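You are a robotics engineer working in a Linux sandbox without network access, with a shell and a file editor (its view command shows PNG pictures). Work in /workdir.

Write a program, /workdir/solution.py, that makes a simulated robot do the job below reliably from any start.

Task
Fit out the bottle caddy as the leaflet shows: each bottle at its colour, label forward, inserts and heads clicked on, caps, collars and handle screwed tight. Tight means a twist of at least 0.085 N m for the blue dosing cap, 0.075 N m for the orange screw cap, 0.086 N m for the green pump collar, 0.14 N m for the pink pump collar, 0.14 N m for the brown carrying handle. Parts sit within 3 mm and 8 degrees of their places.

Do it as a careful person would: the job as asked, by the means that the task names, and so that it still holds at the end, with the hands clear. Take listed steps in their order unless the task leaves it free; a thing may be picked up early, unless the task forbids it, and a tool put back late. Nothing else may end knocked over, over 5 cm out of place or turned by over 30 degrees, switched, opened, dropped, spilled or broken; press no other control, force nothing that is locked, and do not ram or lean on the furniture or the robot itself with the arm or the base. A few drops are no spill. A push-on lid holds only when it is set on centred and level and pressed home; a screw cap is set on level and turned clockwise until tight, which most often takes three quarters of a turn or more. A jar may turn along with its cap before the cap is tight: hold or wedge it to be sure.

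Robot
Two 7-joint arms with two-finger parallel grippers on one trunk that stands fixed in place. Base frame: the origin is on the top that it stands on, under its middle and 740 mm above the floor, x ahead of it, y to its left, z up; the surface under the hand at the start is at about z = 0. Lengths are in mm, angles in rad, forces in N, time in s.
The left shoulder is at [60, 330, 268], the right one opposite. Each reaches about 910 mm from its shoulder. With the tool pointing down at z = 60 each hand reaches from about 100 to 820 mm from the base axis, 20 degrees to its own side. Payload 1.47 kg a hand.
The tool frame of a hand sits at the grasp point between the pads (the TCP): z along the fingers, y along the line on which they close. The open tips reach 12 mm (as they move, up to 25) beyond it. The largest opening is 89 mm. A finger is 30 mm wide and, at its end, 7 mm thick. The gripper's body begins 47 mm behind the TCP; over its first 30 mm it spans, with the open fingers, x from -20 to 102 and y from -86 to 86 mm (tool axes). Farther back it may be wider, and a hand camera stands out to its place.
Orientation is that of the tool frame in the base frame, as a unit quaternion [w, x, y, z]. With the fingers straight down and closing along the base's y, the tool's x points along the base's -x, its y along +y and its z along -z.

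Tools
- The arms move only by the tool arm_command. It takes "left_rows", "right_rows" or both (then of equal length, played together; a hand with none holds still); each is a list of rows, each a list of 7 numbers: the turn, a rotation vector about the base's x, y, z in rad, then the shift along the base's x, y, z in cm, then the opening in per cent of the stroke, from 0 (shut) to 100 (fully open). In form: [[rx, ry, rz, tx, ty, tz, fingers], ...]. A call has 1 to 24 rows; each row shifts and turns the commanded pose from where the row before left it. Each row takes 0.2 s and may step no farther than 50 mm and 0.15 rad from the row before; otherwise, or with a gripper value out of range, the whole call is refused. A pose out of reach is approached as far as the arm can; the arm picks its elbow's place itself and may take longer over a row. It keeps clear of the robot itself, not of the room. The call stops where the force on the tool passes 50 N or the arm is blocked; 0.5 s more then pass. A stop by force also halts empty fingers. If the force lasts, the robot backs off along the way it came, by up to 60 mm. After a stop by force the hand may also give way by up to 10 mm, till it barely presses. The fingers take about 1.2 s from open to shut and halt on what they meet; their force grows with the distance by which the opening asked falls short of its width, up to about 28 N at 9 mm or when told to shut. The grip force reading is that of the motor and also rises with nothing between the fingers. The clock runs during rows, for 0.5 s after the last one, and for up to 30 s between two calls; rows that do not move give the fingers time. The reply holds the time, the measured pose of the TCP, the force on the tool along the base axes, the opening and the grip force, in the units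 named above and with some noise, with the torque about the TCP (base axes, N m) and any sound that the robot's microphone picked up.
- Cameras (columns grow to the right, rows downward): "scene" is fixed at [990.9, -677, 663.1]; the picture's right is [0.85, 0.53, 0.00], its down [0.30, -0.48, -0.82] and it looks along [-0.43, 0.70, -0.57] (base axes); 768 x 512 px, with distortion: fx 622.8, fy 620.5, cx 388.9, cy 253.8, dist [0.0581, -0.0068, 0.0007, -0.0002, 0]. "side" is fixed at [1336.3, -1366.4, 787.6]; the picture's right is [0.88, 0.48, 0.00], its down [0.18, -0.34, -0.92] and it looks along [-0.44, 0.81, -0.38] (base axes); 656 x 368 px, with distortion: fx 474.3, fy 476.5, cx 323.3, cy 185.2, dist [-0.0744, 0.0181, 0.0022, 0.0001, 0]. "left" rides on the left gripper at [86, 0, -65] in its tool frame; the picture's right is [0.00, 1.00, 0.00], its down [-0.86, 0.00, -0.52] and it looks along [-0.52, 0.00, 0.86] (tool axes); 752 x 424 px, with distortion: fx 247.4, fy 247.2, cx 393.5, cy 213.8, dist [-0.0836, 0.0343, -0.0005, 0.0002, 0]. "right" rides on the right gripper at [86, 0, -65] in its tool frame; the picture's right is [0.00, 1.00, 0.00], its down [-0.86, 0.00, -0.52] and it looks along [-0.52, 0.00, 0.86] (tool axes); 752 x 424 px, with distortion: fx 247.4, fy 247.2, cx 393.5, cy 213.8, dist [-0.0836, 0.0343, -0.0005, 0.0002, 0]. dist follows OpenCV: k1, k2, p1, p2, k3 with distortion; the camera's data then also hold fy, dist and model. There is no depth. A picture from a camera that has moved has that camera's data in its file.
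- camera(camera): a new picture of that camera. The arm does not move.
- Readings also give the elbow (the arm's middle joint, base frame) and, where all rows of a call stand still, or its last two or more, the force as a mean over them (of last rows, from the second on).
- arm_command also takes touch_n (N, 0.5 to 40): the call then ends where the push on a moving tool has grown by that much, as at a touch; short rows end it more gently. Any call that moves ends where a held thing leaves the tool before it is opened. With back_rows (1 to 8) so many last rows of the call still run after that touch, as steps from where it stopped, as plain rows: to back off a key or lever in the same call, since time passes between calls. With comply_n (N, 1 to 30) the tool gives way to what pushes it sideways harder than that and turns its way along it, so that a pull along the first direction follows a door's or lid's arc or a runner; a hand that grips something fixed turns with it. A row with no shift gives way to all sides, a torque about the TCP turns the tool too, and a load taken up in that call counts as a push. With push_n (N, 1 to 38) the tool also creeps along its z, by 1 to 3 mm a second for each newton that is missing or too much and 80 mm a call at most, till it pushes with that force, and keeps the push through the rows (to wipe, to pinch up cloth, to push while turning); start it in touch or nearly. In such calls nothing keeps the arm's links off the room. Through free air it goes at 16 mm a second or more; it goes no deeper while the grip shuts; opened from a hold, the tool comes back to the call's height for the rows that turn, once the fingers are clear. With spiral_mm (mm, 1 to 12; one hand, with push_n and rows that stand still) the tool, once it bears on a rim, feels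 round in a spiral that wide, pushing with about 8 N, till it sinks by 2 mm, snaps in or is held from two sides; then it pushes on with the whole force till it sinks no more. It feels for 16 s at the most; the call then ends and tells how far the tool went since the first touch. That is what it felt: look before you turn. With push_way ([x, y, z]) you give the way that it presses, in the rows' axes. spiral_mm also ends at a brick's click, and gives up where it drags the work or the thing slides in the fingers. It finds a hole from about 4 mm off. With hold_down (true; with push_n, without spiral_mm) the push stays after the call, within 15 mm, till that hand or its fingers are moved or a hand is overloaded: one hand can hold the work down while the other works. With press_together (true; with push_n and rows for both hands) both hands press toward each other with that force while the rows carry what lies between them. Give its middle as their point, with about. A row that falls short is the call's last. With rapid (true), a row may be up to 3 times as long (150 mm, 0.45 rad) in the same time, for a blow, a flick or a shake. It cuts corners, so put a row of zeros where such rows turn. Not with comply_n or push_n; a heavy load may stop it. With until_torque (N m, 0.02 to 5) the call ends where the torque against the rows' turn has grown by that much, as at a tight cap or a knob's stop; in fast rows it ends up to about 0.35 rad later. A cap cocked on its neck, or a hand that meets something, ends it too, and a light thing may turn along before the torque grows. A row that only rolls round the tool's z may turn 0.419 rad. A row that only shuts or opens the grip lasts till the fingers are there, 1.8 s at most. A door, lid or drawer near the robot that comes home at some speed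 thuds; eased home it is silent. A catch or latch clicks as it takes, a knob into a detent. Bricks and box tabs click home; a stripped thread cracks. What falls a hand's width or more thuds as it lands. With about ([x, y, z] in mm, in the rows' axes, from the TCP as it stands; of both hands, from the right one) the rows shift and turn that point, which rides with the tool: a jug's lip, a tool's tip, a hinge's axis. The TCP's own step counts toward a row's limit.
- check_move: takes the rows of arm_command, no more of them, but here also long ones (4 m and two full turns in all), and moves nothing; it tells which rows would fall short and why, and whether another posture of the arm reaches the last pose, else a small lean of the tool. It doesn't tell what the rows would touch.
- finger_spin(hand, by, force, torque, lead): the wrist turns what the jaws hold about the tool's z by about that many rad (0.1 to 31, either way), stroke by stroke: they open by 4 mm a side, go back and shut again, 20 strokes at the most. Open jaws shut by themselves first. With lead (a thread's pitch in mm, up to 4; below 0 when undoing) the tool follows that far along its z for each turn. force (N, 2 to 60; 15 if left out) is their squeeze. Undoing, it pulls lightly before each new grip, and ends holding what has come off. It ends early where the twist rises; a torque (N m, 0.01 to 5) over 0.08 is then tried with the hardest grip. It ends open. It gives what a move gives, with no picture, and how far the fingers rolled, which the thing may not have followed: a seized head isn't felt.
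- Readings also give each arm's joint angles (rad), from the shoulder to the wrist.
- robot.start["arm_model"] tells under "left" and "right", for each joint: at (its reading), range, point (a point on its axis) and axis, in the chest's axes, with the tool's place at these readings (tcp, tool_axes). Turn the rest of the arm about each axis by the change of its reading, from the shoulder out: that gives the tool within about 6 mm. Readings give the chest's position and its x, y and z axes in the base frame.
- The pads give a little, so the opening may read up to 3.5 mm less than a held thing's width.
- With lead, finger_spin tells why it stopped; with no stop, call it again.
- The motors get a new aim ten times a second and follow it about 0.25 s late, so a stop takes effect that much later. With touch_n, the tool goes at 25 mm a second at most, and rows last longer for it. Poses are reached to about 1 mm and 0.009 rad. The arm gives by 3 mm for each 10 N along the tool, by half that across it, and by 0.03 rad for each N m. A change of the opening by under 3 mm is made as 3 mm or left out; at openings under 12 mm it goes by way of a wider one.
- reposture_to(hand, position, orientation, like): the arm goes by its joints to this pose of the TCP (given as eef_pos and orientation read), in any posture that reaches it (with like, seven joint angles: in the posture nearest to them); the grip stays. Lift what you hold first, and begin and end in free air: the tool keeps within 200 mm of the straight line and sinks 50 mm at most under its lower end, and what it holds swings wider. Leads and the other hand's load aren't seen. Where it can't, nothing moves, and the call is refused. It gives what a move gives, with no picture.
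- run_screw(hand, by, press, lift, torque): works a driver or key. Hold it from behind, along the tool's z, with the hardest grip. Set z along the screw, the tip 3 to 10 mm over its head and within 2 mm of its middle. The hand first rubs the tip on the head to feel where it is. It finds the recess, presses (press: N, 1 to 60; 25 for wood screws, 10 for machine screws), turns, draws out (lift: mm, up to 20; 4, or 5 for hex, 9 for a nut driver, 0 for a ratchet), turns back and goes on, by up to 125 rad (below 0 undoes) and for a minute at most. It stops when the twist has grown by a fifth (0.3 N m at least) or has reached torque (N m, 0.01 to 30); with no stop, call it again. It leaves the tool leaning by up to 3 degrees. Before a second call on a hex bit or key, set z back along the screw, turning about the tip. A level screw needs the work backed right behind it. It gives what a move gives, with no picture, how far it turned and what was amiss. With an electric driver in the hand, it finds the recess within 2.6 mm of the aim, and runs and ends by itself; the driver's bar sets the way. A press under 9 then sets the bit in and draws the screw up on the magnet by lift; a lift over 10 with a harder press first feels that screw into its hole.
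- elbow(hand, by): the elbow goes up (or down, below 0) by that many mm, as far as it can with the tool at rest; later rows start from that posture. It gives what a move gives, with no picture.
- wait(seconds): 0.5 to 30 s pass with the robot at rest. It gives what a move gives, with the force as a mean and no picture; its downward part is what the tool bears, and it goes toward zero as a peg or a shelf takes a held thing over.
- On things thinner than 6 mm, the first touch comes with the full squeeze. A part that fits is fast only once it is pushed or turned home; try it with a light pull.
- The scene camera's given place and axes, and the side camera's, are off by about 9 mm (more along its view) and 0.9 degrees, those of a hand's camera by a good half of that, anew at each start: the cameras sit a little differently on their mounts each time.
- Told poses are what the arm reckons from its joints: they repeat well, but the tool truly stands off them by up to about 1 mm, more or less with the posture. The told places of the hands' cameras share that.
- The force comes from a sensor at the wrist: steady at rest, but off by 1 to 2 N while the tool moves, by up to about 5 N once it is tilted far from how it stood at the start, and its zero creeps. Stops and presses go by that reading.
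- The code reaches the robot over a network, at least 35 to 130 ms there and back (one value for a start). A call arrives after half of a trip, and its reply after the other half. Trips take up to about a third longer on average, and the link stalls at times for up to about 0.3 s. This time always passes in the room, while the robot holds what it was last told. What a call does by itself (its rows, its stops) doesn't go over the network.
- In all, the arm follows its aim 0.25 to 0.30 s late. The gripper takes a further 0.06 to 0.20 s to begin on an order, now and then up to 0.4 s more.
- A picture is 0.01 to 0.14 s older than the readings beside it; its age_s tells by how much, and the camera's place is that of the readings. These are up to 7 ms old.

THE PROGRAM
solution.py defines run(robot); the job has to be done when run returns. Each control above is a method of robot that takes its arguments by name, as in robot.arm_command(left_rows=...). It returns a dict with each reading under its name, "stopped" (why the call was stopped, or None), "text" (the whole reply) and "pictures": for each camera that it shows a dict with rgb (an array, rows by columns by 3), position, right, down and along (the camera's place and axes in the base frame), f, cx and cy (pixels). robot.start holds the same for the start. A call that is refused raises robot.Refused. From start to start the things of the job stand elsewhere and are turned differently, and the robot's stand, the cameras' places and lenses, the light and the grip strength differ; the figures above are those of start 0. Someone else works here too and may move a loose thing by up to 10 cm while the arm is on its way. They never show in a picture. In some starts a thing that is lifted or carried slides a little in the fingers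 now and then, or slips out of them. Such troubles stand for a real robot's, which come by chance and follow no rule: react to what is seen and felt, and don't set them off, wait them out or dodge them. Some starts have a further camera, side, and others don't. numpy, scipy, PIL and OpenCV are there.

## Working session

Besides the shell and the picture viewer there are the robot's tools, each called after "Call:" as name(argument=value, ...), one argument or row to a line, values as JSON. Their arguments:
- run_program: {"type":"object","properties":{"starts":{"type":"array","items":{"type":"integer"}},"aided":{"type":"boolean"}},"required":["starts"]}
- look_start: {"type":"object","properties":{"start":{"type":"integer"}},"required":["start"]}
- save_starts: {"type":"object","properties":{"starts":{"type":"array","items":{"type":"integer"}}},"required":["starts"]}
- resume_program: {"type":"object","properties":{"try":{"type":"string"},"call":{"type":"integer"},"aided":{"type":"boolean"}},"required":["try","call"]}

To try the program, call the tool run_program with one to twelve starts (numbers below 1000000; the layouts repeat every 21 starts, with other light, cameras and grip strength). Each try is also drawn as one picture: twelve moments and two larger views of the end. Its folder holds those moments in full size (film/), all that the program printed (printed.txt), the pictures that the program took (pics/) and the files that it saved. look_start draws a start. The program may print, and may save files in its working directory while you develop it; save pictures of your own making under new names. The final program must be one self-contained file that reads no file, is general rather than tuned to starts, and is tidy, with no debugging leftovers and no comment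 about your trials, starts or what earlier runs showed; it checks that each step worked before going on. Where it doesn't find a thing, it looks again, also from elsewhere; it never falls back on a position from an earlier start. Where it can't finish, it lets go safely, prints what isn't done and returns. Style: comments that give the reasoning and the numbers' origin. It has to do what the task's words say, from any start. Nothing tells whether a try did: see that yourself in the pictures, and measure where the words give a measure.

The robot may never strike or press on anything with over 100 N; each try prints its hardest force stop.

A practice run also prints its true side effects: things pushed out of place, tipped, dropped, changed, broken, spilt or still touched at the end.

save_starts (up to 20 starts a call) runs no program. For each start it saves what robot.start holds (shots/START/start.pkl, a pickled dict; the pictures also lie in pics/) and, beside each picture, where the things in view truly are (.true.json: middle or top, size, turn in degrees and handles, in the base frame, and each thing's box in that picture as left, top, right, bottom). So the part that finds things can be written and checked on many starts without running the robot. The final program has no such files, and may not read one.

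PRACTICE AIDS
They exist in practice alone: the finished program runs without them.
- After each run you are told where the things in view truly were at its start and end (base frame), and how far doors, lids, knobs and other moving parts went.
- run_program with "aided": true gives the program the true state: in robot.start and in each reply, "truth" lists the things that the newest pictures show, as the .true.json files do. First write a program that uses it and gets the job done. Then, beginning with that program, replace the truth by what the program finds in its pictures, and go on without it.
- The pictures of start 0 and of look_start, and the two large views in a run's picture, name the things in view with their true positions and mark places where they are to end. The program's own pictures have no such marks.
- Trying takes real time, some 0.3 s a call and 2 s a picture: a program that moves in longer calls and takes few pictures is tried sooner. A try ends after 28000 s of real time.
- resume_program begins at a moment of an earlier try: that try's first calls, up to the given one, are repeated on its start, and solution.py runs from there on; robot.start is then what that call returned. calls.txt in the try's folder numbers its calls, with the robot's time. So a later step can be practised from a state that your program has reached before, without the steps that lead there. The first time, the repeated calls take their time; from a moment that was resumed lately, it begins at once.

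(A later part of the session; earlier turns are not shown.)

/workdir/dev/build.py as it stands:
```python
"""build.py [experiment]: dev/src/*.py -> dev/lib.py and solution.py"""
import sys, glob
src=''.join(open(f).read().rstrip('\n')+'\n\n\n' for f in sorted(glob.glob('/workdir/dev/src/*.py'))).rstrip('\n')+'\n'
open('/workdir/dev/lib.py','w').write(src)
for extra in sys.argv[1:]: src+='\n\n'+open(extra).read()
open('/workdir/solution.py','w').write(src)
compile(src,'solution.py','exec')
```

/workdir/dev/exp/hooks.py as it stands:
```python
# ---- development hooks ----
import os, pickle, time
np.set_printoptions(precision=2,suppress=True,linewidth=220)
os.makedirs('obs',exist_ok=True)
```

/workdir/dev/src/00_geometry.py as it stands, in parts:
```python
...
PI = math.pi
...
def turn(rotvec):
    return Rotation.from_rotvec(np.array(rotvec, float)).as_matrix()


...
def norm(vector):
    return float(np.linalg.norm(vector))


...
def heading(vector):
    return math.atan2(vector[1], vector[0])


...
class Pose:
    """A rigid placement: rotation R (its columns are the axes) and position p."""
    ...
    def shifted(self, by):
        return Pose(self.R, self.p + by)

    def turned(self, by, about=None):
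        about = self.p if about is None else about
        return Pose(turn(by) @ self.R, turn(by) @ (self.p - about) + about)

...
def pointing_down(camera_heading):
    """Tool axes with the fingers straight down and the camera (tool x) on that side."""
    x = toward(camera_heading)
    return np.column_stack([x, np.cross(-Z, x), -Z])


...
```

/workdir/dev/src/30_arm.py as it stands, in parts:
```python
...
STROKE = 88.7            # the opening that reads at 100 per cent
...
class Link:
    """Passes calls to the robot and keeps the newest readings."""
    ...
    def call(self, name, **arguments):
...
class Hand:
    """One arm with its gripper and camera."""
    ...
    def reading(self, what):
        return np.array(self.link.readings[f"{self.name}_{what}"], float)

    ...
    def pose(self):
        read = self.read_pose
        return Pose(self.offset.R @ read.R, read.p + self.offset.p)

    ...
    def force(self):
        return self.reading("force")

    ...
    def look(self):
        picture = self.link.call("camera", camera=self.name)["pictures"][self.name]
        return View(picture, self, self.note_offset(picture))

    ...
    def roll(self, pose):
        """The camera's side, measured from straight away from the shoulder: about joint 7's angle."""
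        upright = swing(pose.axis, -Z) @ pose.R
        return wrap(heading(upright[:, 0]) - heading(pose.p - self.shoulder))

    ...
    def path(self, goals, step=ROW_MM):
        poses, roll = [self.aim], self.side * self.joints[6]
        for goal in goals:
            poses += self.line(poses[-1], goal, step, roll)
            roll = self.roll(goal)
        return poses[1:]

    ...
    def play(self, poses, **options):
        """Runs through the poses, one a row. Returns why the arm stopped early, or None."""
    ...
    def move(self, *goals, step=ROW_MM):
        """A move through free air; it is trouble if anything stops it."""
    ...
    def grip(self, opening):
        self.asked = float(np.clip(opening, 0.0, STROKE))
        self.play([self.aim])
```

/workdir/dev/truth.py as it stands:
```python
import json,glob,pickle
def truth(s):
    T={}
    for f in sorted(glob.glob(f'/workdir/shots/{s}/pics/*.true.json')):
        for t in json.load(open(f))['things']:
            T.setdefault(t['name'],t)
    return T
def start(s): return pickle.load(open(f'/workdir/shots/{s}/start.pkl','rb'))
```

View /tmp/a.png

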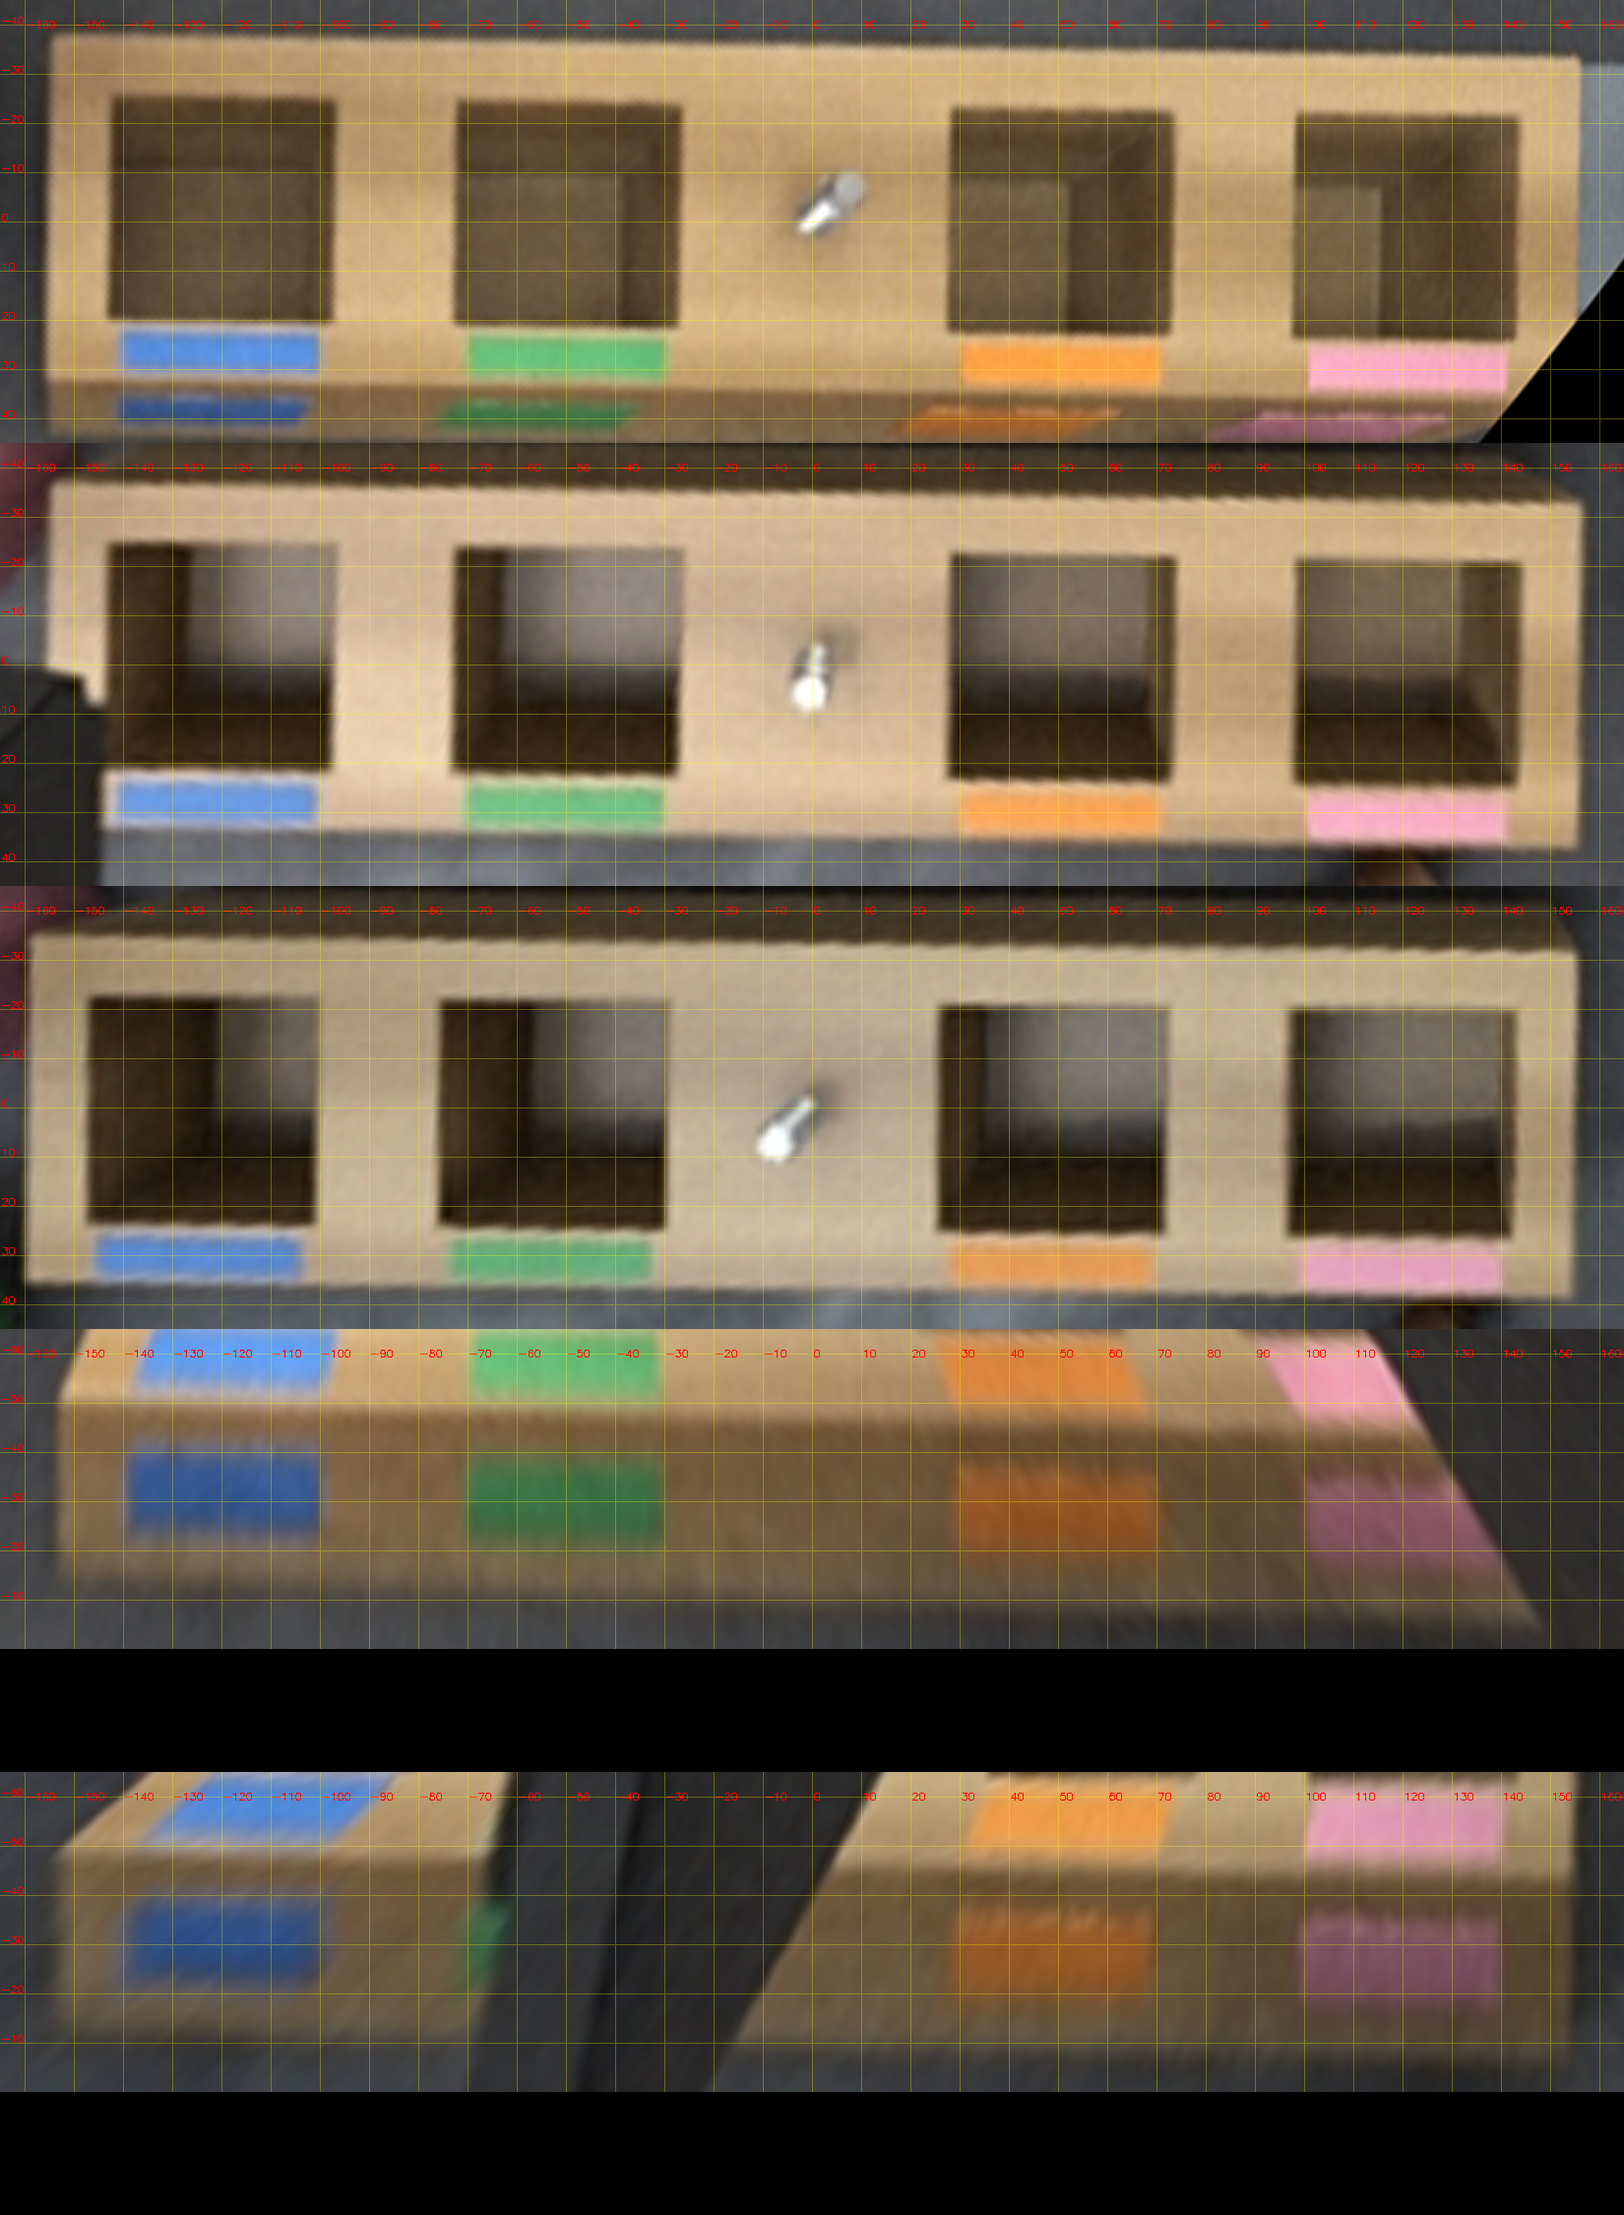

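```bash
cd /workdir
python -c "
import sys; sys.path.insert(0,'dev')
from truth import *
for k,t in truth(11).items(): print(k,t['centre'],t['yaw'],t['tilt'])
"
cat > dev/exp/aid.py <<'E'
# ---- aided helpers ----
def setup(robot):
    global link,L,R,rb
    rb=robot; link=Link(robot); L,R=Hand(link,'left'),Hand(link,'right')
    for h in (L,R): h.asked=STROKE
TT={}
def T(cam='scene'):
    r=link.call('camera',camera=cam)
    for t in r['truth']: TT[t['name']]=t
    return TT
def find(key): return [t for n,t in TT.items() if key in n][0]
def show(*keys):
    T()
    for k in keys:
        t=find(k); print('  TRUE',k,t['centre'],t['yaw'],t['tilt'])
def caddy():
    t=find('caddy'); a=math.radians(t['yaw']); return Pose(turn(Z*a),[*t['centre'][:2],8])
def down(p,a): return Pose(pointing_down(a),p)
def st(h,tag=''):
    r=link.readings; t=r['text']; i=t.find('sound')
    print(tag,'t%.0f'%r['time'],'p',h.pose.p,'F',h.force,'M',h.reading('torque'),'w%.1f'%h.opening,r.get('stopped'),r.get('sound',''))
def best(h,p,angles):
    return min(angles,key=lambda a:abs(h.roll(down(p,a))))
def pick(h,p,a,w,high=200):
    h.asked=min(STROKE,w+24)
    h.move(down([*h.aim.p[:2],max(high,h.aim.p[2])],heading(h.aim.R[:,0])),down([p[0],p[1],high],a),down(p,a)); h.grip(0); st(h,'gripped'); h.move(down([p[0],p[1],high],a))
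def touch(h,dz,n=3,step=4):
    r=h.play(h.path([h.aim.shifted(-Z*dz)],step),touch_n=n); st(h,'touch'); return r
def release(h,w,high=200):
    h.grip(w+16); h.move(Pose(h.aim.R,[*h.aim.p[:2],high]))
def park(h): h.move(Pose(h.aim.R,[*h.aim.p[:2],260]),Pose(pointing_down(h.side*-2.0),[380,h.side*420,260]))
POCK={'blue':-120,'green':-50,'orange':50,'pink':120}
E
cat > dev/exp/e1.py <<'E'
def run(robot):
    setup(robot); T(); print(list(robot.start['truth'][0].keys())); park(L)
    for c,off in (('blue',0),('green',0),('orange',1.5),('pink',3)):
        T(); t=find(c+' bottle'); p=np.array([*t['centre'][:2],84.]); y=math.radians(t['yaw']); C=caddy(); cy=heading(C.R[:,0])
        q=C([POCK[c],0,0])
        k=min(range(4),key=lambda k:max(abs(R.roll(down(p,y+k*PI/2))),abs(R.roll(down(q,cy+k*PI/2)))))
        pick(R,p,y+k*PI/2,44)
        R.move(down([q[0]+off,q[1],200],cy+k*PI/2),down([q[0]+off,q[1],126],cy+k*PI/2)); st(R,c+' above'); R.look()
        touch(R,50)
        if R.pose.p[2]>110:
            print(link.readings['text'])
            r=R.play([R.aim]*6,push_n=6,spiral_mm=5); print(link.readings['text']); R.aim=R.pose
            touch(R,40)
        release(R,44); show(c+' bottle','caddy')
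    park(R)
E
python dev/build.py dev/exp/hooks.py dev/exp/aid.py dev/exp/e1.py
```

```text
wooden bottle caddy [425.0, -70.0, 33.0] 90.0 0
blue bottle [385.0, -378.0, 58.0] -159.0 0
green bottle [509.0, -243.0, 58.0] 160.0 0
orange bottle [474.0, -391.0, 58.0] 78.0 0
pink bottle [424.0, -264.0, 58.0] -86.0 0
thin spray pump [400.0, 145.0, 71.0] 90.0 0
thick foam pump [449.0, 314.0, 20.0] -17.0 83
pale blue pour spout [629.0, -404.0, 19.0] 179.0 0
blue dosing cap [561.0, -395.0, 24.0] 71.0 0
pale orange dropper plug [505.0, -15.0, 17.0] 84.0 0
orange screw cap [542.0, -149.0, 22.0] 7.0 0
green pump collar [589.0, 76.0, 17.0] -34.0 0
green spray head [613.0, 241.0, 17.0] 150.0 0
pink pump collar [468.0, 174.0, 17.0] 9.0 0
pink foam head [523.0, 272.0, 17.0] 62.0 0
brown carrying handle [575.0, 25.0, 84.0] 90.0 0
```

Call:
run_program(
  starts=[11],
  aided=true,
)

```text
start 11: the program crashed; ended at 17 s after 9 calls; force stops 0; side effects: caddy laundry is still touched; picture: runs/009_start11/film.png
truly, at the start (base frame, mm): wooden bottle caddy middle [425.0, -70.0, 33.0], turned 90.0 degrees; blue bottle middle [385.0, -378.0, 58.0], turned -159.0 degrees; green bottle middle [509.0, -243.0, 58.0], turned 160.0 degrees; orange bottle middle [474.0, -391.0, 58.0], turned 78.0 degrees; pink bottle middle [424.0, -264.0, 58.0], turned -86.0 degrees; thin spray pump middle [400.0, 145.0, 71.0], turned 90.0 degrees; thick foam pump middle [449.0, 314.0, 20.0], turned -17.0 degrees; pale blue pour spout middle [629.0, -404.0, 19.0], turned 179.0 degrees; blue dosing cap middle [561.0, -395.0, 24.0], turned 71.0 degrees; pale orange dropper plug middle [505.0, -15.0, 17.0], turned 84.0 degrees; orange screw cap middle [542.0, -149.0, 22.0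], turned 7.0 degrees; green pump collar middle [589.0, 76.0, 17.0], turned -34.0 degrees; green spray head middle [613.0, 241.0, 17.0], turned 150.0 degrees; pink pump collar middle [468.0, 174.0, 17.0], turned 9.0 degrees; pink foam head middle [523.0, 272.0, 17.0], turned 62.0 degrees; brown carrying handle middle [575.0, 25.0, 84.0], turned 90.0 degrees
truly, at the end (base frame, mm): wooden bottle caddy middle [425.0, -70.0, 33.0], turned 90.0 degrees; blue bottle middle [425.0, -189.0, 100.0], turned 90.0 degrees; green bottle middle [509.0, -243.0, 58.0], turned 160.0 degrees; orange bottle middle [474.0, -391.0, 58.0], turned 78.0 degrees; pink bottle middle [424.0, -264.0, 58.0], turned -86.0 degrees; thin spray pump middle [400.0, 145.0, 71.0], turned 90.0 degrees; thick foam pump middle [449.0, 314.0, 20.0], turned -17.0 degrees; pale blue pour spout middle [629.0, -404.0, 19.0], turned 179.0 degrees; blue dosing cap middle [561.0, -395.0, 24.0], turned 71.0 degrees; pale orange dropper plug middle [505.0, -15.0, 17.0], turned 84.0 degrees; orange screw cap middle [542.0, -149.0, 22.0], turned 7.0 degrees; green pump collar middle [589.0, 76.0, 17.0], turned -34.0 degrees; green spray head middle [613.0, 241.0, 17.0], turned 150.0 degrees; pink pump collar middle [468.0, 174.0, 17.0], turned 9.0 degrees; pink foam head middle [523.0, 272.0, 17.0], turned 62.0 degrees; brown carrying handle middle [575.0, 25.0, 84.0], turned 90.0 degrees
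['name', 'centre', 'size', 'yaw', 'tilt', 'foot_top_z']
gripped t12 p [ 385.25 -378.7    83.56] F [-0.2  0.1  0.1] M [-0.02 -0.01  0.  ] w43.9 None 
blue above t17 p [ 426.25 -189.7   125.46] F [-0.3  0.1 -0.7] M [-0.01 -0.04  0.  ] w43.9 None 
Traceback (most recent call last):
  File "solution.py", line 366, in run
    R.move(down([q[0]+off,q[1],200],cy+k*PI/2),down([q[0]+off,q[1],126],cy+k*PI/2)); st(R,c+' above'); R.look()
                                                                                                       ~~~~~~^^
  File "solution.py", line 249, in look
    return View(picture, self, self.note_offset(picture))
           ^^^^
NameError: name 'View' is not defined
```

```bash
cd /workdir; cat >> dev/exp/aid.py <<'E'
class View:
    n=0
    def __init__(s,picture,hand,tool):
        View.n+=1
        p=dict(picture); p['cam']=hand.name; p['st']={k:v for k,v in hand.link.readings.items() if k not in('pictures','arm_model')}
        pickle.dump(p,open('obs/%03d_%s.pkl'%(View.n,hand.name),'wb'))
E
python dev/build.py dev/exp/hooks.py dev/exp/aid.py dev/exp/e1.py
```

```text
(no output)
```

Call:
run_program(
  starts=[11],
  aided=true,
)

```text
start 11: the program ran to its end; ended at 92 s after 50 calls; force stops 0; side effects: none; picture: runs/010_start11/film.png
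truly, at the start (base frame, mm): wooden bottle caddy middle [425.0, -70.0, 33.0], turned 90.0 degrees; blue bottle middle [385.0, -378.0, 58.0], turned -159.0 degrees; green bottle middle [509.0, -243.0, 58.0], turned 160.0 degrees; orange bottle middle [474.0, -391.0, 58.0], turned 78.0 degrees; pink bottle middle [424.0, -264.0, 58.0], turned -86.0 degrees; thin spray pump middle [400.0, 145.0, 71.0], turned 90.0 degrees; thick foam pump middle [449.0, 314.0, 20.0], turned -17.0 degrees; pale blue pour spout middle [629.0, -404.0, 19.0], turned 179.0 degrees; blue dosing cap middle [561.0, -395.0, 24.0], turned 71.0 degrees; pale orange dropper plug middle [505.0, -15.0, 17.0], turned 84.0 degrees; orange screw cap middle [542.0, -149.0, 22.0], turned 7.0 degrees; green pump collar middle [589.0, 76.0, 17.0], turned -34.0 degrees; green spray head middle [613.0, 241.0, 17.0], turned 150.0 degrees; pink pump collar middle [468.0, 174.0, 17.0], turned 9.0 degrees; pink foam head middle [523.0, 272.0, 17.0], turned 62.0 degrees; brown carrying handle middle [575.0, 25.0, 84.0], turned 90.0 degrees
truly, at the end (base frame, mm): wooden bottle caddy middle [425.0, -70.0, 33.0], turned 90.0 degrees; blue bottle middle [425.0, -189.0, 66.0], turned 90.0 degrees; green bottle middle [424.0, -119.0, 66.0], turned 90.0 degrees; orange bottle middle [424.0, -21.0, 66.0], turned 90.0 degrees; pink bottle middle [424.0, 50.0, 66.0], turned 90.0 degrees; thin spray pump middle [400.0, 145.0, 71.0], turned 90.0 degrees; thick foam pump middle [449.0, 314.0, 20.0], turned -17.0 degrees; pale blue pour spout middle [629.0, -404.0, 19.0], turned 179.0 degrees; blue dosing cap middle [561.0, -395.0, 24.0], turned 71.0 degrees; pale orange dropper plug middle [505.0, -15.0, 17.0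], turned 84.0 degrees; orange screw cap middle [542.0, -149.0, 22.0], turned 7.0 degrees; green pump collar middle [589.0, 76.0, 17.0], turned -34.0 degrees; green spray head middle [613.0, 241.0, 17.0], turned 150.0 degrees; pink pump collar middle [468.0, 174.0, 17.0], turned 9.0 degrees; pink foam head middle [523.0, 272.0, 17.0], turned 62.0 degrees; brown carrying handle middle [575.0, 25.0, 84.0], turned 90.0 degrees
0. ] M [ 0.05 -0.06  0.  ] w43.9 stopped in row 3 (right hand): the force on the tool changed by as much as was asked; the commanded pose now lies on the row's line, as far along as the tool got 
time: 77.2
left_eef_pos: [380.8, 419.8, 259.8]
left_orientation: [-0.002, -0.541, 0.841, 0.001]
left_force: [-0.2, -0.4, -0.1]
left_torque: [0.06, -0.04, 0.01]
left_opening: 88.8
left_finger_force: 0.1
left_joint angles: [0.223, -0.536, -0.414, 2.402, -0.218, 1.251, -2.065]
left_elbow: [-40.9, 375.0, 544.0]
right_eef_pos: [428.2, 51.1, 122.7]
right_orientation: [0.001, 0.708, 0.706, -0.001]
right_force: [-0.1, -0.1, 0.0]
right_torque: [0.05, -0.06, 0.0]
right_opening: 43.9
right_finger_force: 26.7
right_joint angles: [0.449, 0.342, 0.384, 1.944, -0.166, 0.885, -0.649]
right_elbow: [181.6, -250.1, 528.0]
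right joints allow a turn about the tool's z of: [3.84, -2.967]
chest position: [-0.1, 0.1, 268.0]
chest axes: [[1.0, 0.0, 0.0], [0.0, 1.0, 0.0], [0.0, 0.0, 1.0]]
stopped in row 3 (right hand): the force on the tool changed by as much as was asked; the commanded pose now lies on the row's line, as far along as the tool got
time: 84.5
left_eef_pos: [380.8, 419.8, 259.8]
left_orientation: [-0.002, -0.541, 0.841, 0.001]
left_force: [-0.1, -0.2, 0.1]
left_mean force: [-0.16, -0.26, 0.05]
left_torque: [0.02, -0.01, 0.01]
left_opening: 88.8
left_finger_force: 0.2
left_joint angles: [0.223, -0.536, -0.414, 2.402, -0.218, 1.251, -2.065]
left_elbow: [-40.9, 375.0, 544.0]
right_eef_pos: [425.6, 50.1, 93.3]
right_orientation: [0.009, 0.708, 0.706, -0.012]
right_force: [0.3, 0.0, 0.6]
right_mean force: [-0.64, -0.78, 3.21]
right_torque: [0.06, -0.06, -0.03]
right_opening: 43.9
right_finger_force: 27.5
right_joint angles: [0.469, 0.4, 0.37, 1.953, -0.209, 0.852, -0.614]
right_elbow: [193.1, -240.9, 518.9]
right joints allow a turn about the tool's z of: [4.363, -2.967]
the right tool went since the first touch: [-3.4, -1.9, -29.2]
chest position: [-0.1, 0.1, 268.0]
chest axes: [[1.0, 0.0, 0.0], [0.0, 1.0, 0.0], [0.0, 0.0, 1.0]]
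stopped in row 6 (right hand): it sank and bears again, or is held from two sides; the commanded pose is now the measured one
touch t86 p [426.24  49.83  93.03] F [-0.2 -0.1  0.3] M [ 0.05 -0.03  0.  ] w43.9 stopped in row 2 (right hand): the force on the tool changed by as much as was asked; the commanded pose now lies on the row's line, as far along as the tool got 
  TRUE pink bottle [424.0, 50.0, 66.0] 90.0 0
  TRUE caddy [425.0, -70.0, 33.0] 90.0 0
```

```bash
cd /workdir; grep -E "^(touch|grip|blue|green|orange|pink|  TRUE)" runs/010_start11/printed.txt | cut -c1-110; tail -3 runs/010_start11/calls.txt | cut -c1-200
```

```text
gripped t12 p [ 385.55 -378.5    84.16] F [-0.1 -0.1  0.1] M [ 0.04 -0.01  0.  ] w43.9 None 
blue above t17 p [ 426.05 -191.1   125.76] F [-0.1  0.  -1.1] M [ 0.   -0.01 -0.01] w43.9 None 
touch t20 p [ 425.93 -190.1    92.2 ] F [-0.7  0.   0.5] M [ 0.02  0.01 -0.02] w43.9 stopped in row 11 (right 
  TRUE blue bottle [425.0, -190.0, 66.0] 90.0 0
  TRUE caddy [425.0, -70.0, 33.0] 90.0 0
gripped t31 p [ 509.63 -242.2    84.  ] F [-0.4  0.3  0.2] M [-0.06  0.    0.  ] w43.9 None 
green above t35 p [ 425.63 -119.5   126.2 ] F [ 0.   0.3 -0.5] M [-0.04  0.    0.  ] w43.9 None 
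touch t38 p [ 426.19 -120.14   92.05] F [-0.3 -0.1  0.7] M [-0.04 -0.04 -0.02] w43.9 stopped in row 11 (right 
  TRUE green bottle [424.0, -120.0, 66.0] 90.0 0
  TRUE caddy [425.0, -70.0, 33.0] 90.0 0
gripped t45 p [ 473.59 -391.04   84.35] F [ 0.  -0.1  0.3] M [0.02 0.   0.  ] w43.9 None 
orange above t50 p [426.99 -19.14 125.95] F [-0.3 -0.2 -0.5] M [ 0.03 -0.04  0.  ] w43.9 None 
touch t51 p [426.96 -20.04 121.89] F [0.1 0.2 0.2] M [ 0.03 -0.06 -0.01] w43.9 stopped in row 3 (right hand): 
touch t60 p [424.16 -21.04  92.09] F [-0.5 -0.2  0. ] M [-0.01 -0.05 -0.01] w43.9 stopped in row 2 (right hand
  TRUE orange bottle [424.0, -21.0, 66.0] 90.0 0
  TRUE caddy [425.0, -70.0, 33.0] 90.0 0
gripped t68 p [ 424.36 -263.24   84.19] F [-0.4 -0.1  0.2] M [ 0.02 -0.04 -0.01] w43.9 None 
pink above t76 p [429.26  50.76 126.09] F [-0.3 -0.1 -0.6] M [ 0.02 -0.06 -0.01] w43.9 None 
touch t77 p [429.04  50.83 122.43] F [-0.1 -0.1  0. ] M [ 0.05 -0.06  0.  ] w43.9 stopped in row 3 (right hand
touch t86 p [426.24  49.83  93.03] F [-0.2 -0.1  0.3] M [ 0.05 -0.03  0.  ] w43.9 stopped in row 2 (right hand
  TRUE pink bottle [424.0, 50.0, 66.0] 90.0 0
  TRUE caddy [425.0, -70.0, 33.0] 90.0 0
48 88.1 s arm_command
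49 88.1 s camera
50 92.1 s arm_command
```

```bash
cd /workdir; cat >> dev/exp/aid.py <<'E'
def settle(h,goal,n=3):
    for k in range(n):
        e=goal.p-h.pose.p
        if norm(e[:2])<0.3: break
        h.play([h.aim.shifted(e)]); print('   settle',e,'->',goal.p-h.pose.p)
def extra():
    t=link.readings['text'].split('\n'); return [l for l in t if not l.startswith(('time','left_','right_','chest','right joints','left joints'))]
E
cat > dev/exp/e2.py <<'E'
def run(robot):
    setup(robot); T()
    for key,c,w,mode in (('spout','blue',15,0),('dropper','orange',10.5,1)):
        T(); t=find(key); p=np.array([*t['centre'][:2],44.]); b=find(c+' bottle')['centre']
        a=0.
        pick(R,p,a,w); R.look()
        g=down([b[0],b[1],157],a); R.move(down([b[0],b[1],200],a),g); settle(R,g); R.look(); st(R,'above')
        touch(R,16,n=2,step=2)
        if mode==0:
            for k in range(12):
                R.play([R.aim.shifted(-Z*1.0)]); st(R,'step'); 
                if extra(): print(extra())
                if R.force[2]>25 or abs(R.force[0])>10: break
        else:
            R.play([R.aim]*6,push_n=25,spiral_mm=3); st(R,'spiral'); print(extra()); R.aim=R.pose
        R.look(); release(R,w); R.look(); show(key,c+' bottle','caddy')
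    park(R)
E
python dev/build.py dev/exp/hooks.py dev/exp/aid.py dev/exp/e2.py
```

```text
(no output)
```

Call:
resume_program(
  try="010_start11",
  call=50,
  aided=true,
)

```text
start 11: the program crashed; ended at 92 s after 0 calls; force stops 0; side effects: none; picture: runs/011_start11/film.png
truly, at the start (base frame, mm): wooden bottle caddy middle [425.0, -70.0, 33.0], turned 90.0 degrees; blue bottle middle [385.0, -378.0, 58.0], turned -159.0 degrees; green bottle middle [509.0, -243.0, 58.0], turned 160.0 degrees; orange bottle middle [474.0, -391.0, 58.0], turned 78.0 degrees; pink bottle middle [424.0, -264.0, 58.0], turned -86.0 degrees; thin spray pump middle [400.0, 145.0, 71.0], turned 90.0 degrees; thick foam pump middle [449.0, 314.0, 20.0], turned -17.0 degrees; pale blue pour spout middle [629.0, -404.0, 19.0], turned 179.0 degrees; blue dosing cap middle [561.0, -395.0, 24.0], turned 71.0 degrees; pale orange dropper plug middle [505.0, -15.0, 17.0], turned 84.0 degrees; orange screw cap middle [542.0, -149.0, 22.0], turned 7.0 degrees; green pump collar middle [589.0, 76.0, 17.0], turned -34.0 degrees; green spray head middle [613.0, 241.0, 17.0], turned 150.0 degrees; pink pump collar middle [468.0, 174.0, 17.0], turned 9.0 degrees; pink foam head middle [523.0, 272.0, 17.0], turned 62.0 degrees; brown carrying handle middle [575.0, 25.0, 84.0], turned 90.0 degrees
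truly, at the end (base frame, mm): wooden bottle caddy middle [425.0, -70.0, 33.0], turned 90.0 degrees; blue bottle middle [425.0, -189.0, 66.0], turned 90.0 degrees; green bottle middle [424.0, -119.0, 66.0], turned 90.0 degrees; orange bottle middle [424.0, -21.0, 66.0], turned 90.0 degrees; pink bottle middle [424.0, 50.0, 66.0], turned 90.0 degrees; thin spray pump middle [400.0, 145.0, 71.0], turned 90.0 degrees; thick foam pump middle [449.0, 314.0, 20.0], turned -17.0 degrees; pale blue pour spout middle [629.0, -404.0, 19.0], turned 179.0 degrees; blue dosing cap middle [561.0, -395.0, 24.0], turned 71.0 degrees; pale orange dropper plug middle [505.0, -15.0, 17.0], turned 84.0 degrees; orange screw cap middle [542.0, -149.0, 22.0], turned 7.0 degrees; green pump collar middle [589.0, 76.0, 17.0], turned -34.0 degrees; green spray head middle [613.0, 241.0, 17.0], turned 150.0 degrees; pink pump collar middle [468.0, 174.0, 17.0], turned 9.0 degrees; pink foam head middle [523.0, 272.0, 17.0], turned 62.0 degrees; brown carrying handle middle [575.0, 25.0, 84.0], turned 90.0 degrees
Traceback (most recent call last):
  File "solution.py", line 373, in run
    setup(robot); T()
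    ~~~~~^^^^^^^
  File "solution.py", line 328, in setup
    rb=robot; link=Link(robot); L,R=Hand(link,'left'),Hand(link,'right')
                                    ~~~~^^^^^^^^^^^^^
  File "solution.py", line 209, in __init__
    self.note_offset(link.robot.start["pictures"][name])
                     ~~~~~~~~~~~~~~~~~~~~~~~~~~~~^^^^^^
KeyError: 'left'
```

```bash
cd /workdir; python - <<'E'
s=open('dev/exp/aid.py').read()
s=s.replace("    rb=robot; link","""    if 'left' not in robot.start.get('pictures',{}):
        robot.start['pictures']={n:robot.camera(camera=n)['pictures'][n] for n in('left','right')}
    rb=robot; link""")
s=s.replace("for h in (L,R): h.asked=STROKE","for h in (L,R): h.asked=h.opening if h.reading('finger_force')<5 else 0.")
open('dev/exp/aid.py','w').write(s)
E
python dev/build.py dev/exp/hooks.py dev/exp/aid.py dev/exp/e2.py
```

```text
(no output)
```

Call:
resume_program(
  try="010_start11",
  call=50,
  aided=true,
)

```text
start 11: the program ran to its end; ended at 157 s after 49 calls; force stops 0; side effects: none; picture: runs/012_start11/film.png
truly, at the start (base frame, mm): wooden bottle caddy middle [425.0, -70.0, 33.0], turned 90.0 degrees; blue bottle middle [385.0, -378.0, 58.0], turned -159.0 degrees; green bottle middle [509.0, -243.0, 58.0], turned 160.0 degrees; orange bottle middle [474.0, -391.0, 58.0], turned 78.0 degrees; pink bottle middle [424.0, -264.0, 58.0], turned -86.0 degrees; thin spray pump middle [400.0, 145.0, 71.0], turned 90.0 degrees; thick foam pump middle [449.0, 314.0, 20.0], turned -17.0 degrees; pale blue pour spout middle [629.0, -404.0, 19.0], turned 179.0 degrees; blue dosing cap middle [561.0, -395.0, 24.0], turned 71.0 degrees; pale orange dropper plug middle [505.0, -15.0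, 17.0], turned 84.0 degrees; orange screw cap middle [542.0, -149.0, 22.0], turned 7.0 degrees; green pump collar middle [589.0, 76.0, 17.0], turned -34.0 degrees; green spray head middle [613.0, 241.0, 17.0], turned 150.0 degrees; pink pump collar middle [468.0, 174.0, 17.0], turned 9.0 degrees; pink foam head middle [523.0, 272.0, 17.0], turned 62.0 degrees; brown carrying handle middle [575.0, 25.0, 84.0], turned 90.0 degrees
truly, at the end (base frame, mm): wooden bottle caddy middle [425.0, -70.0, 33.0], turned 90.0 degrees; blue bottle middle [426.0, -189.0, 66.0], turned 90.0 degrees; green bottle middle [425.0, -119.0, 66.0], turned 90.0 degrees; orange bottle middle [425.0, -19.0, 66.0], turned 90.0 degrees; pink bottle middle [424.0, 50.0, 66.0], turned 90.0 degrees; thin spray pump middle [400.0, 145.0, 71.0], turned 90.0 degrees; thick foam pump middle [449.0, 314.0, 20.0], turned -17.0 degrees; pale blue pour spout middle [426.0, -189.0, 119.0], turned 179.0 degrees; blue dosing cap middle [561.0, -395.0, 24.0], turned 71.0 degrees; pale orange dropper plug middle [425.0, -20.0, 118.0], turned 87.0 degrees; orange screw cap middle [542.0, -149.0, 22.0], turned 7.0 degrees; green pump collar middle [589.0, 76.0, 17.0], turned -34.0 degrees; green spray head middle [613.0, 241.0, 17.0], turned 150.0 degrees; pink pump collar middle [468.0, 174.0, 17.0], turned 9.0 degrees; pink foam head middle [523.0, 272.0, 17.0], turned 62.0 degrees; brown carrying handle middle [575.0, 25.0, 84.0], turned 90.0 degrees
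   1.08]
   settle [ 0.16 -0.3   1.08] -> [-0.44  0.5  -0.52]
above t106 p [ 425.33 -188.9   158.02] F [-0.6 -0.4  0.3] M [ 0.07 -0.09  0.  ] w15.6 None 
touch t108 p [ 425.83 -188.6   145.72] F [-0.1 -0.4  0.3] M [ 0.05 -0.01  0.  ] w15.6 stopped in row 8 (right hand): the force on the tool changed by as much as was asked; the commanded pose now lies on the row's line, as far along as the tool got 
step t109 p [ 425.93 -188.6   145.62] F [-0.2 -0.4  2. ] M [ 0.02 -0.01  0.  ] w15.6 None 
step t109 p [ 425.93 -188.8   145.52] F [ 0.2 -0.5  3.8] M [ 0.03 -0.01  0.  ] w15.6 None 
step t110 p [ 425.93 -188.4   145.52] F [-0.7 -1.4  6. ] M [0.04 0.   0.01] w15.6 None 
step t111 p [ 426.33 -189.    145.32] F [-1.3 -1.1  7.4] M [ 0.06 -0.01  0.01] w15.6 None 
step t112 p [ 426.53 -188.5   145.32] F [-1.3 -1.9  9.4] M [0.05 0.   0.01] w15.6 None 
step t113 p [ 426.93 -188.5   145.22] F [-1.9 -2.4 11.3] M [0.   0.04 0.01] w15.6 None 
step t113 p [ 426.93 -188.6   145.12] F [-2.  -2.5 12.8] M [0.   0.04 0.01] w15.6 None 
step t114 p [ 427.43 -188.3   145.32] F [-3.1 -2.9 15.1] M [-0.03  0.08  0.01] w15.6 None 
step t115 p [ 427.33 -188.4   145.22] F [-4.  -2.9 16.9] M [-0.03  0.08  0.  ] w15.6 None 
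step t116 p [ 427.33 -188.7   144.22] F [-4.8 -3.7 17.6] M [0.01 0.1  0.01] w15.6 None 
['heard: snap']
step t117 p [ 427.53 -188.7   144.22] F [-4.8 -3.5 17.7] M [-0.01  0.08  0.  ] w15.6 None 
step t118 p [ 427.73 -188.6   144.22] F [-6.3 -3.7 21.2] M [-0.03  0.1  -0.01] w15.6 None 
  TRUE spout [426.0, -189.0, 119.0] 179.0 0
  TRUE blue bottle [426.0, -189.0, 66.0] 90.0 0
  TRUE caddy [425.0, -70.0, 33.0] 90.0 0
gripped t125 p [504.65 -15.77  43.84] F [-0.2  0.   0.5] M [-0.01 -0.04  0.  ] w11.5 None 
   settle [-0.14  0.69  0.05] -> [ 0.36 -0.01  0.35]
   settle [ 0.36 -0.01  0.35] -> [-1.14 -0.21  0.55]
   settle [-1.14 -0.21  0.55] -> [ 0.66 -0.51 -0.45]
above t130 p [423.18 -19.47 157.49] F [-0.2 -0.2 -0.4] M [ 0.04 -0.02  0.  ] w11.5 None 
touch t132 p [423.68 -19.57 145.19] F [-0.3 -0.5 -0.1] M [ 0.04 -0.06 -0.02] w11.5 stopped in row 8 (right hand): the force on the tool changed by as much as was asked; the commanded pose now lies on the row's line, as far along as the tool got 
spiral t149 p [424.08 -22.17 144.79] F [0.6 1.2 6.5] M [ 0.15 -0.09 -0.01] w11.5 None 
['the right tool went since the first touch: [-0.5, -2.2, 0.2]']
  TRUE dropper [425.0, -20.0, 118.0] 87.0 0
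  TRUE orange bottle [425.0, -19.0, 66.0] 90.0 0
  TRUE caddy [425.0, -70.0, 33.0] 90.0 0
```

```bash
cd /workdir; cat > dev/exp/e3.py <<'E'
def run(robot):
    setup(robot); T()
    t=find('dropper')['centre']; R.grip(30); R.move(down([t[0],t[1],200],0),down([t[0],t[1],146],0)); R.grip(0)
    R.play([R.aim]*3,push_n=25); st(R,'push'); print(extra()); R.aim=R.pose
    R.play([R.aim]*10,push_n=30,comply_n=2); st(R,'push'); print(extra(),link.readings.get('right_mean force')); R.aim=R.pose
    release(R,12); show('dropper','caddy')
    for key,c,w,mode in (('dosing','blue',37,0),('screw cap','orange',32,1)):
        T(); t=find(key); p=np.array([*t['centre'][:2],42.]); b=find(c+' bottle')['centre']
        a=0. if mode==0 else 2.5
        pick(R,p,0,w)
        g=down([b[0],b[1],168],a); R.move(down([b[0],b[1],200],a),g); R.look(); st(R,'above')
        touch(R,40,n=2,step=3); R.look()
        if mode==0:
            for k in range(3):
                link.call('finger_spin',hand='right',by=8,force=15,torque=0.1,lead=3); st(R,'spin'); print(extra()); show(key,c+' bottle','caddy')
                if 'twist' in link.readings['text']: break
            R.aim=R.pose; R.asked=R.opening
        else:
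            for k in range(14):
                r=R.play([R.aim.turned(-Z*0.09*(i+1)) for i in range(4)],push_n=3,until_torque=0.12); st(R,'turn'); print(extra()[:1],link.readings['right_mean force'] if 'right_mean force' in link.readings else '')
                R.aim=Pose(R.aim.R,[*R.aim.p[:2],R.pose.p[2]])
                if r: break
        R.look(); release(R,w); R.look(); show(key,c+' bottle','caddy')
    park(R)
E
python dev/build.py dev/exp/hooks.py dev/exp/aid.py dev/exp/e3.py; tail -1 runs/012_start11/calls.txt
```

```text
99 156.8 s arm_command
```

Call:
resume_program(
  try="012_start11",
  call=99,
  aided=true,
)

```text
start 11: the program crashed; ended at 308 s after 58 calls; force stops 0; side effects: caddy leaflet is still touched; picture: runs/013_start11/film.png
truly, at the start (base frame, mm): wooden bottle caddy middle [425.0, -70.0, 33.0], turned 90.0 degrees; blue bottle middle [385.0, -378.0, 58.0], turned -159.0 degrees; green bottle middle [509.0, -243.0, 58.0], turned 160.0 degrees; orange bottle middle [474.0, -391.0, 58.0], turned 78.0 degrees; pink bottle middle [424.0, -264.0, 58.0], turned -86.0 degrees; thin spray pump middle [400.0, 145.0, 71.0], turned 90.0 degrees; thick foam pump middle [449.0, 314.0, 20.0], turned -17.0 degrees; pale blue pour spout middle [629.0, -404.0, 19.0], turned 179.0 degrees; blue dosing cap middle [561.0, -395.0, 24.0], turned 71.0 degrees; pale orange dropper plug middle [505.0, -15.0, 17.0], turned 84.0 degrees; orange screw cap middle [542.0, -149.0, 22.0], turned 7.0 degrees; green pump collar middle [589.0, 76.0, 17.0], turned -34.0 degrees; green spray head middle [613.0, 241.0, 17.0], turned 150.0 degrees; pink pump collar middle [468.0, 174.0, 17.0], turned 9.0 degrees; pink foam head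 middle [523.0, 272.0, 17.0], turned 62.0 degrees; brown carrying handle middle [575.0, 25.0, 84.0], turned 90.0 degrees
truly, at the end (base frame, mm): wooden bottle caddy middle [424.0, -69.0, 33.0], turned 90.0 degrees; blue bottle middle [423.0, -189.0, 66.0], turned 86.0 degrees; green bottle middle [423.0, -119.0, 66.0], turned 89.0 degrees; orange bottle middle [424.0, -19.0, 66.0], turned 86.0 degrees; pink bottle middle [424.0, 50.0, 66.0], turned 89.0 degrees; thin spray pump middle [400.0, 145.0, 71.0], turned 90.0 degrees; thick foam pump middle [449.0, 314.0, 21.0], turned -17.0 degrees; pale blue pour spout middle [423.0, -189.0, 119.0], turned 174.0 degrees; blue dosing cap middle [423.0, -189.0, 119.0], turned -75.0 degrees; pale orange dropper plug middle [424.0, -19.0, 117.0], turned 68.0 degrees; orange screw cap middle [424.0, -19.0, 123.0], turned -138.0 degrees; green pump collar middle [589.0, 76.0, 17.0], turned -34.0 degrees; green spray head middle [613.0, 241.0, 17.0], turned 150.0 degrees; pink pump collar middle [468.0, 174.0, 17.0], turned 9.0 degrees; pink foam head middle [523.0, 272.0, 17.0], turned 62.0 degrees; brown carrying handle middle [575.0, 25.0, 84.0], turned 90.0 degrees
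6 -0.1  3. ] M [-0.06 -0.1   0.01] w31.7 None 
[] [-0.26, 0.05, -0.23]
turn t284 p [425.51 -17.69 151.76] F [1.2 0.4 4.1] M [ 0.05 -0.09  0.02] w31.7 None 
[] [-0.26, 0.05, -0.23]
turn t285 p [426.11 -17.89 151.96] F [1.4 0.6 4. ] M [-0.07 -0.07  0.03] w31.7 None 
[] [-0.26, 0.05, -0.23]
turn t287 p [425.71 -18.59 151.96] F [ 0.7 -0.5  4.6] M [-0.11 -0.08  0.03] w31.7 None 
[] [-0.26, 0.05, -0.23]
turn t288 p [426.11 -18.99 152.16] F [ 0.9 -0.8  3. ] M [-0.08 -0.04  0.02] w31.7 None 
[] [-0.26, 0.05, -0.23]
turn t290 p [425.81 -19.99 152.26] F [ 1.1 -2.5  3.8] M [-0.08 -0.03  0.03] w31.7 None 
[] [-0.26, 0.05, -0.23]
turn t291 p [425.61 -19.29 152.76] F [ 0.3 -2.5  4. ] M [-0.11 -0.03  0.03] w31.7 None 
[] [-0.26, 0.05, -0.23]
turn t292 p [424.91 -18.69 152.76] F [ 0.7 -1.4  2.3] M [-0.08  0.    0.03] w31.7 None 
[] [-0.26, 0.05, -0.23]
turn t294 p [424.71 -18.69 152.56] F [ 0.  -1.1  2. ] M [ 0.   -0.01  0.01] w31.7 None 
[] [-0.26, 0.05, -0.23]
turn t295 p [424.51 -19.09 151.46] F [ 0.1 -0.4  1.6] M [ 0.04 -0.02  0.01] w31.7 None 
[] [-0.26, 0.05, -0.23]
turn t297 p [424.31 -18.09 151.36] F [-0.6 -0.9  4. ] M [ 0.03 -0.02  0.01] w31.7 None 
[] [-0.26, 0.05, -0.23]
turn t298 p [424.41 -18.89 147.06] F [ 0.   0.2 -0.3] M [-0.01  0.    0.  ] w31.7 None 
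[] [-0.26, 0.05, -0.23]
turn t300 p [425.01 -18.99 142.26] F [1.4 0.8 1.2] M [ 0.07 -0.08  0.02] w31.7 None 
[] [-0.26, 0.05, -0.23]
turn t301 p [425.91 -19.49 141.86] F [ 1.6 -0.2  2.6] M [ 0.01 -0.16  0.02] w31.7 None 
[] [-0.26, 0.05, -0.23]
  TRUE screw cap [424.0, -19.0, 123.0] -138.0 0
  TRUE orange bottle [424.0, -19.0, 66.0] 86.0 0
  TRUE caddy [424.0, -69.0, 33.0] 90.0 0
Traceback (most recent call last):
  File "solution.py", line 397, in run
    park(R)
    ~~~~^^^
  File "solution.py", line 357, in park
    def park(h): h.move(Pose(h.aim.R,[*h.aim.p[:2],260]),Pose(pointing_down(h.side*-2.0),[380,h.side*420,260]))
                 ~~~~~~^^^^^^^^^^^^^^^^^^^^^^^^^^^^^^^^^^^^^^^^^^^^^^^^^^^^^^^^^^^^^^^^^^^^^^^^^^^^^^^^^^^^^^^^
  File "solution.py", line 308, in move
    raise Trouble(f"{self.name} arm stopped: {problem}")
<run_path>.Trouble: right arm stopped: stopped in row 17 (right hand): the arm was blocked (upper arm on something outside); the commanded pose is now the measured one
```

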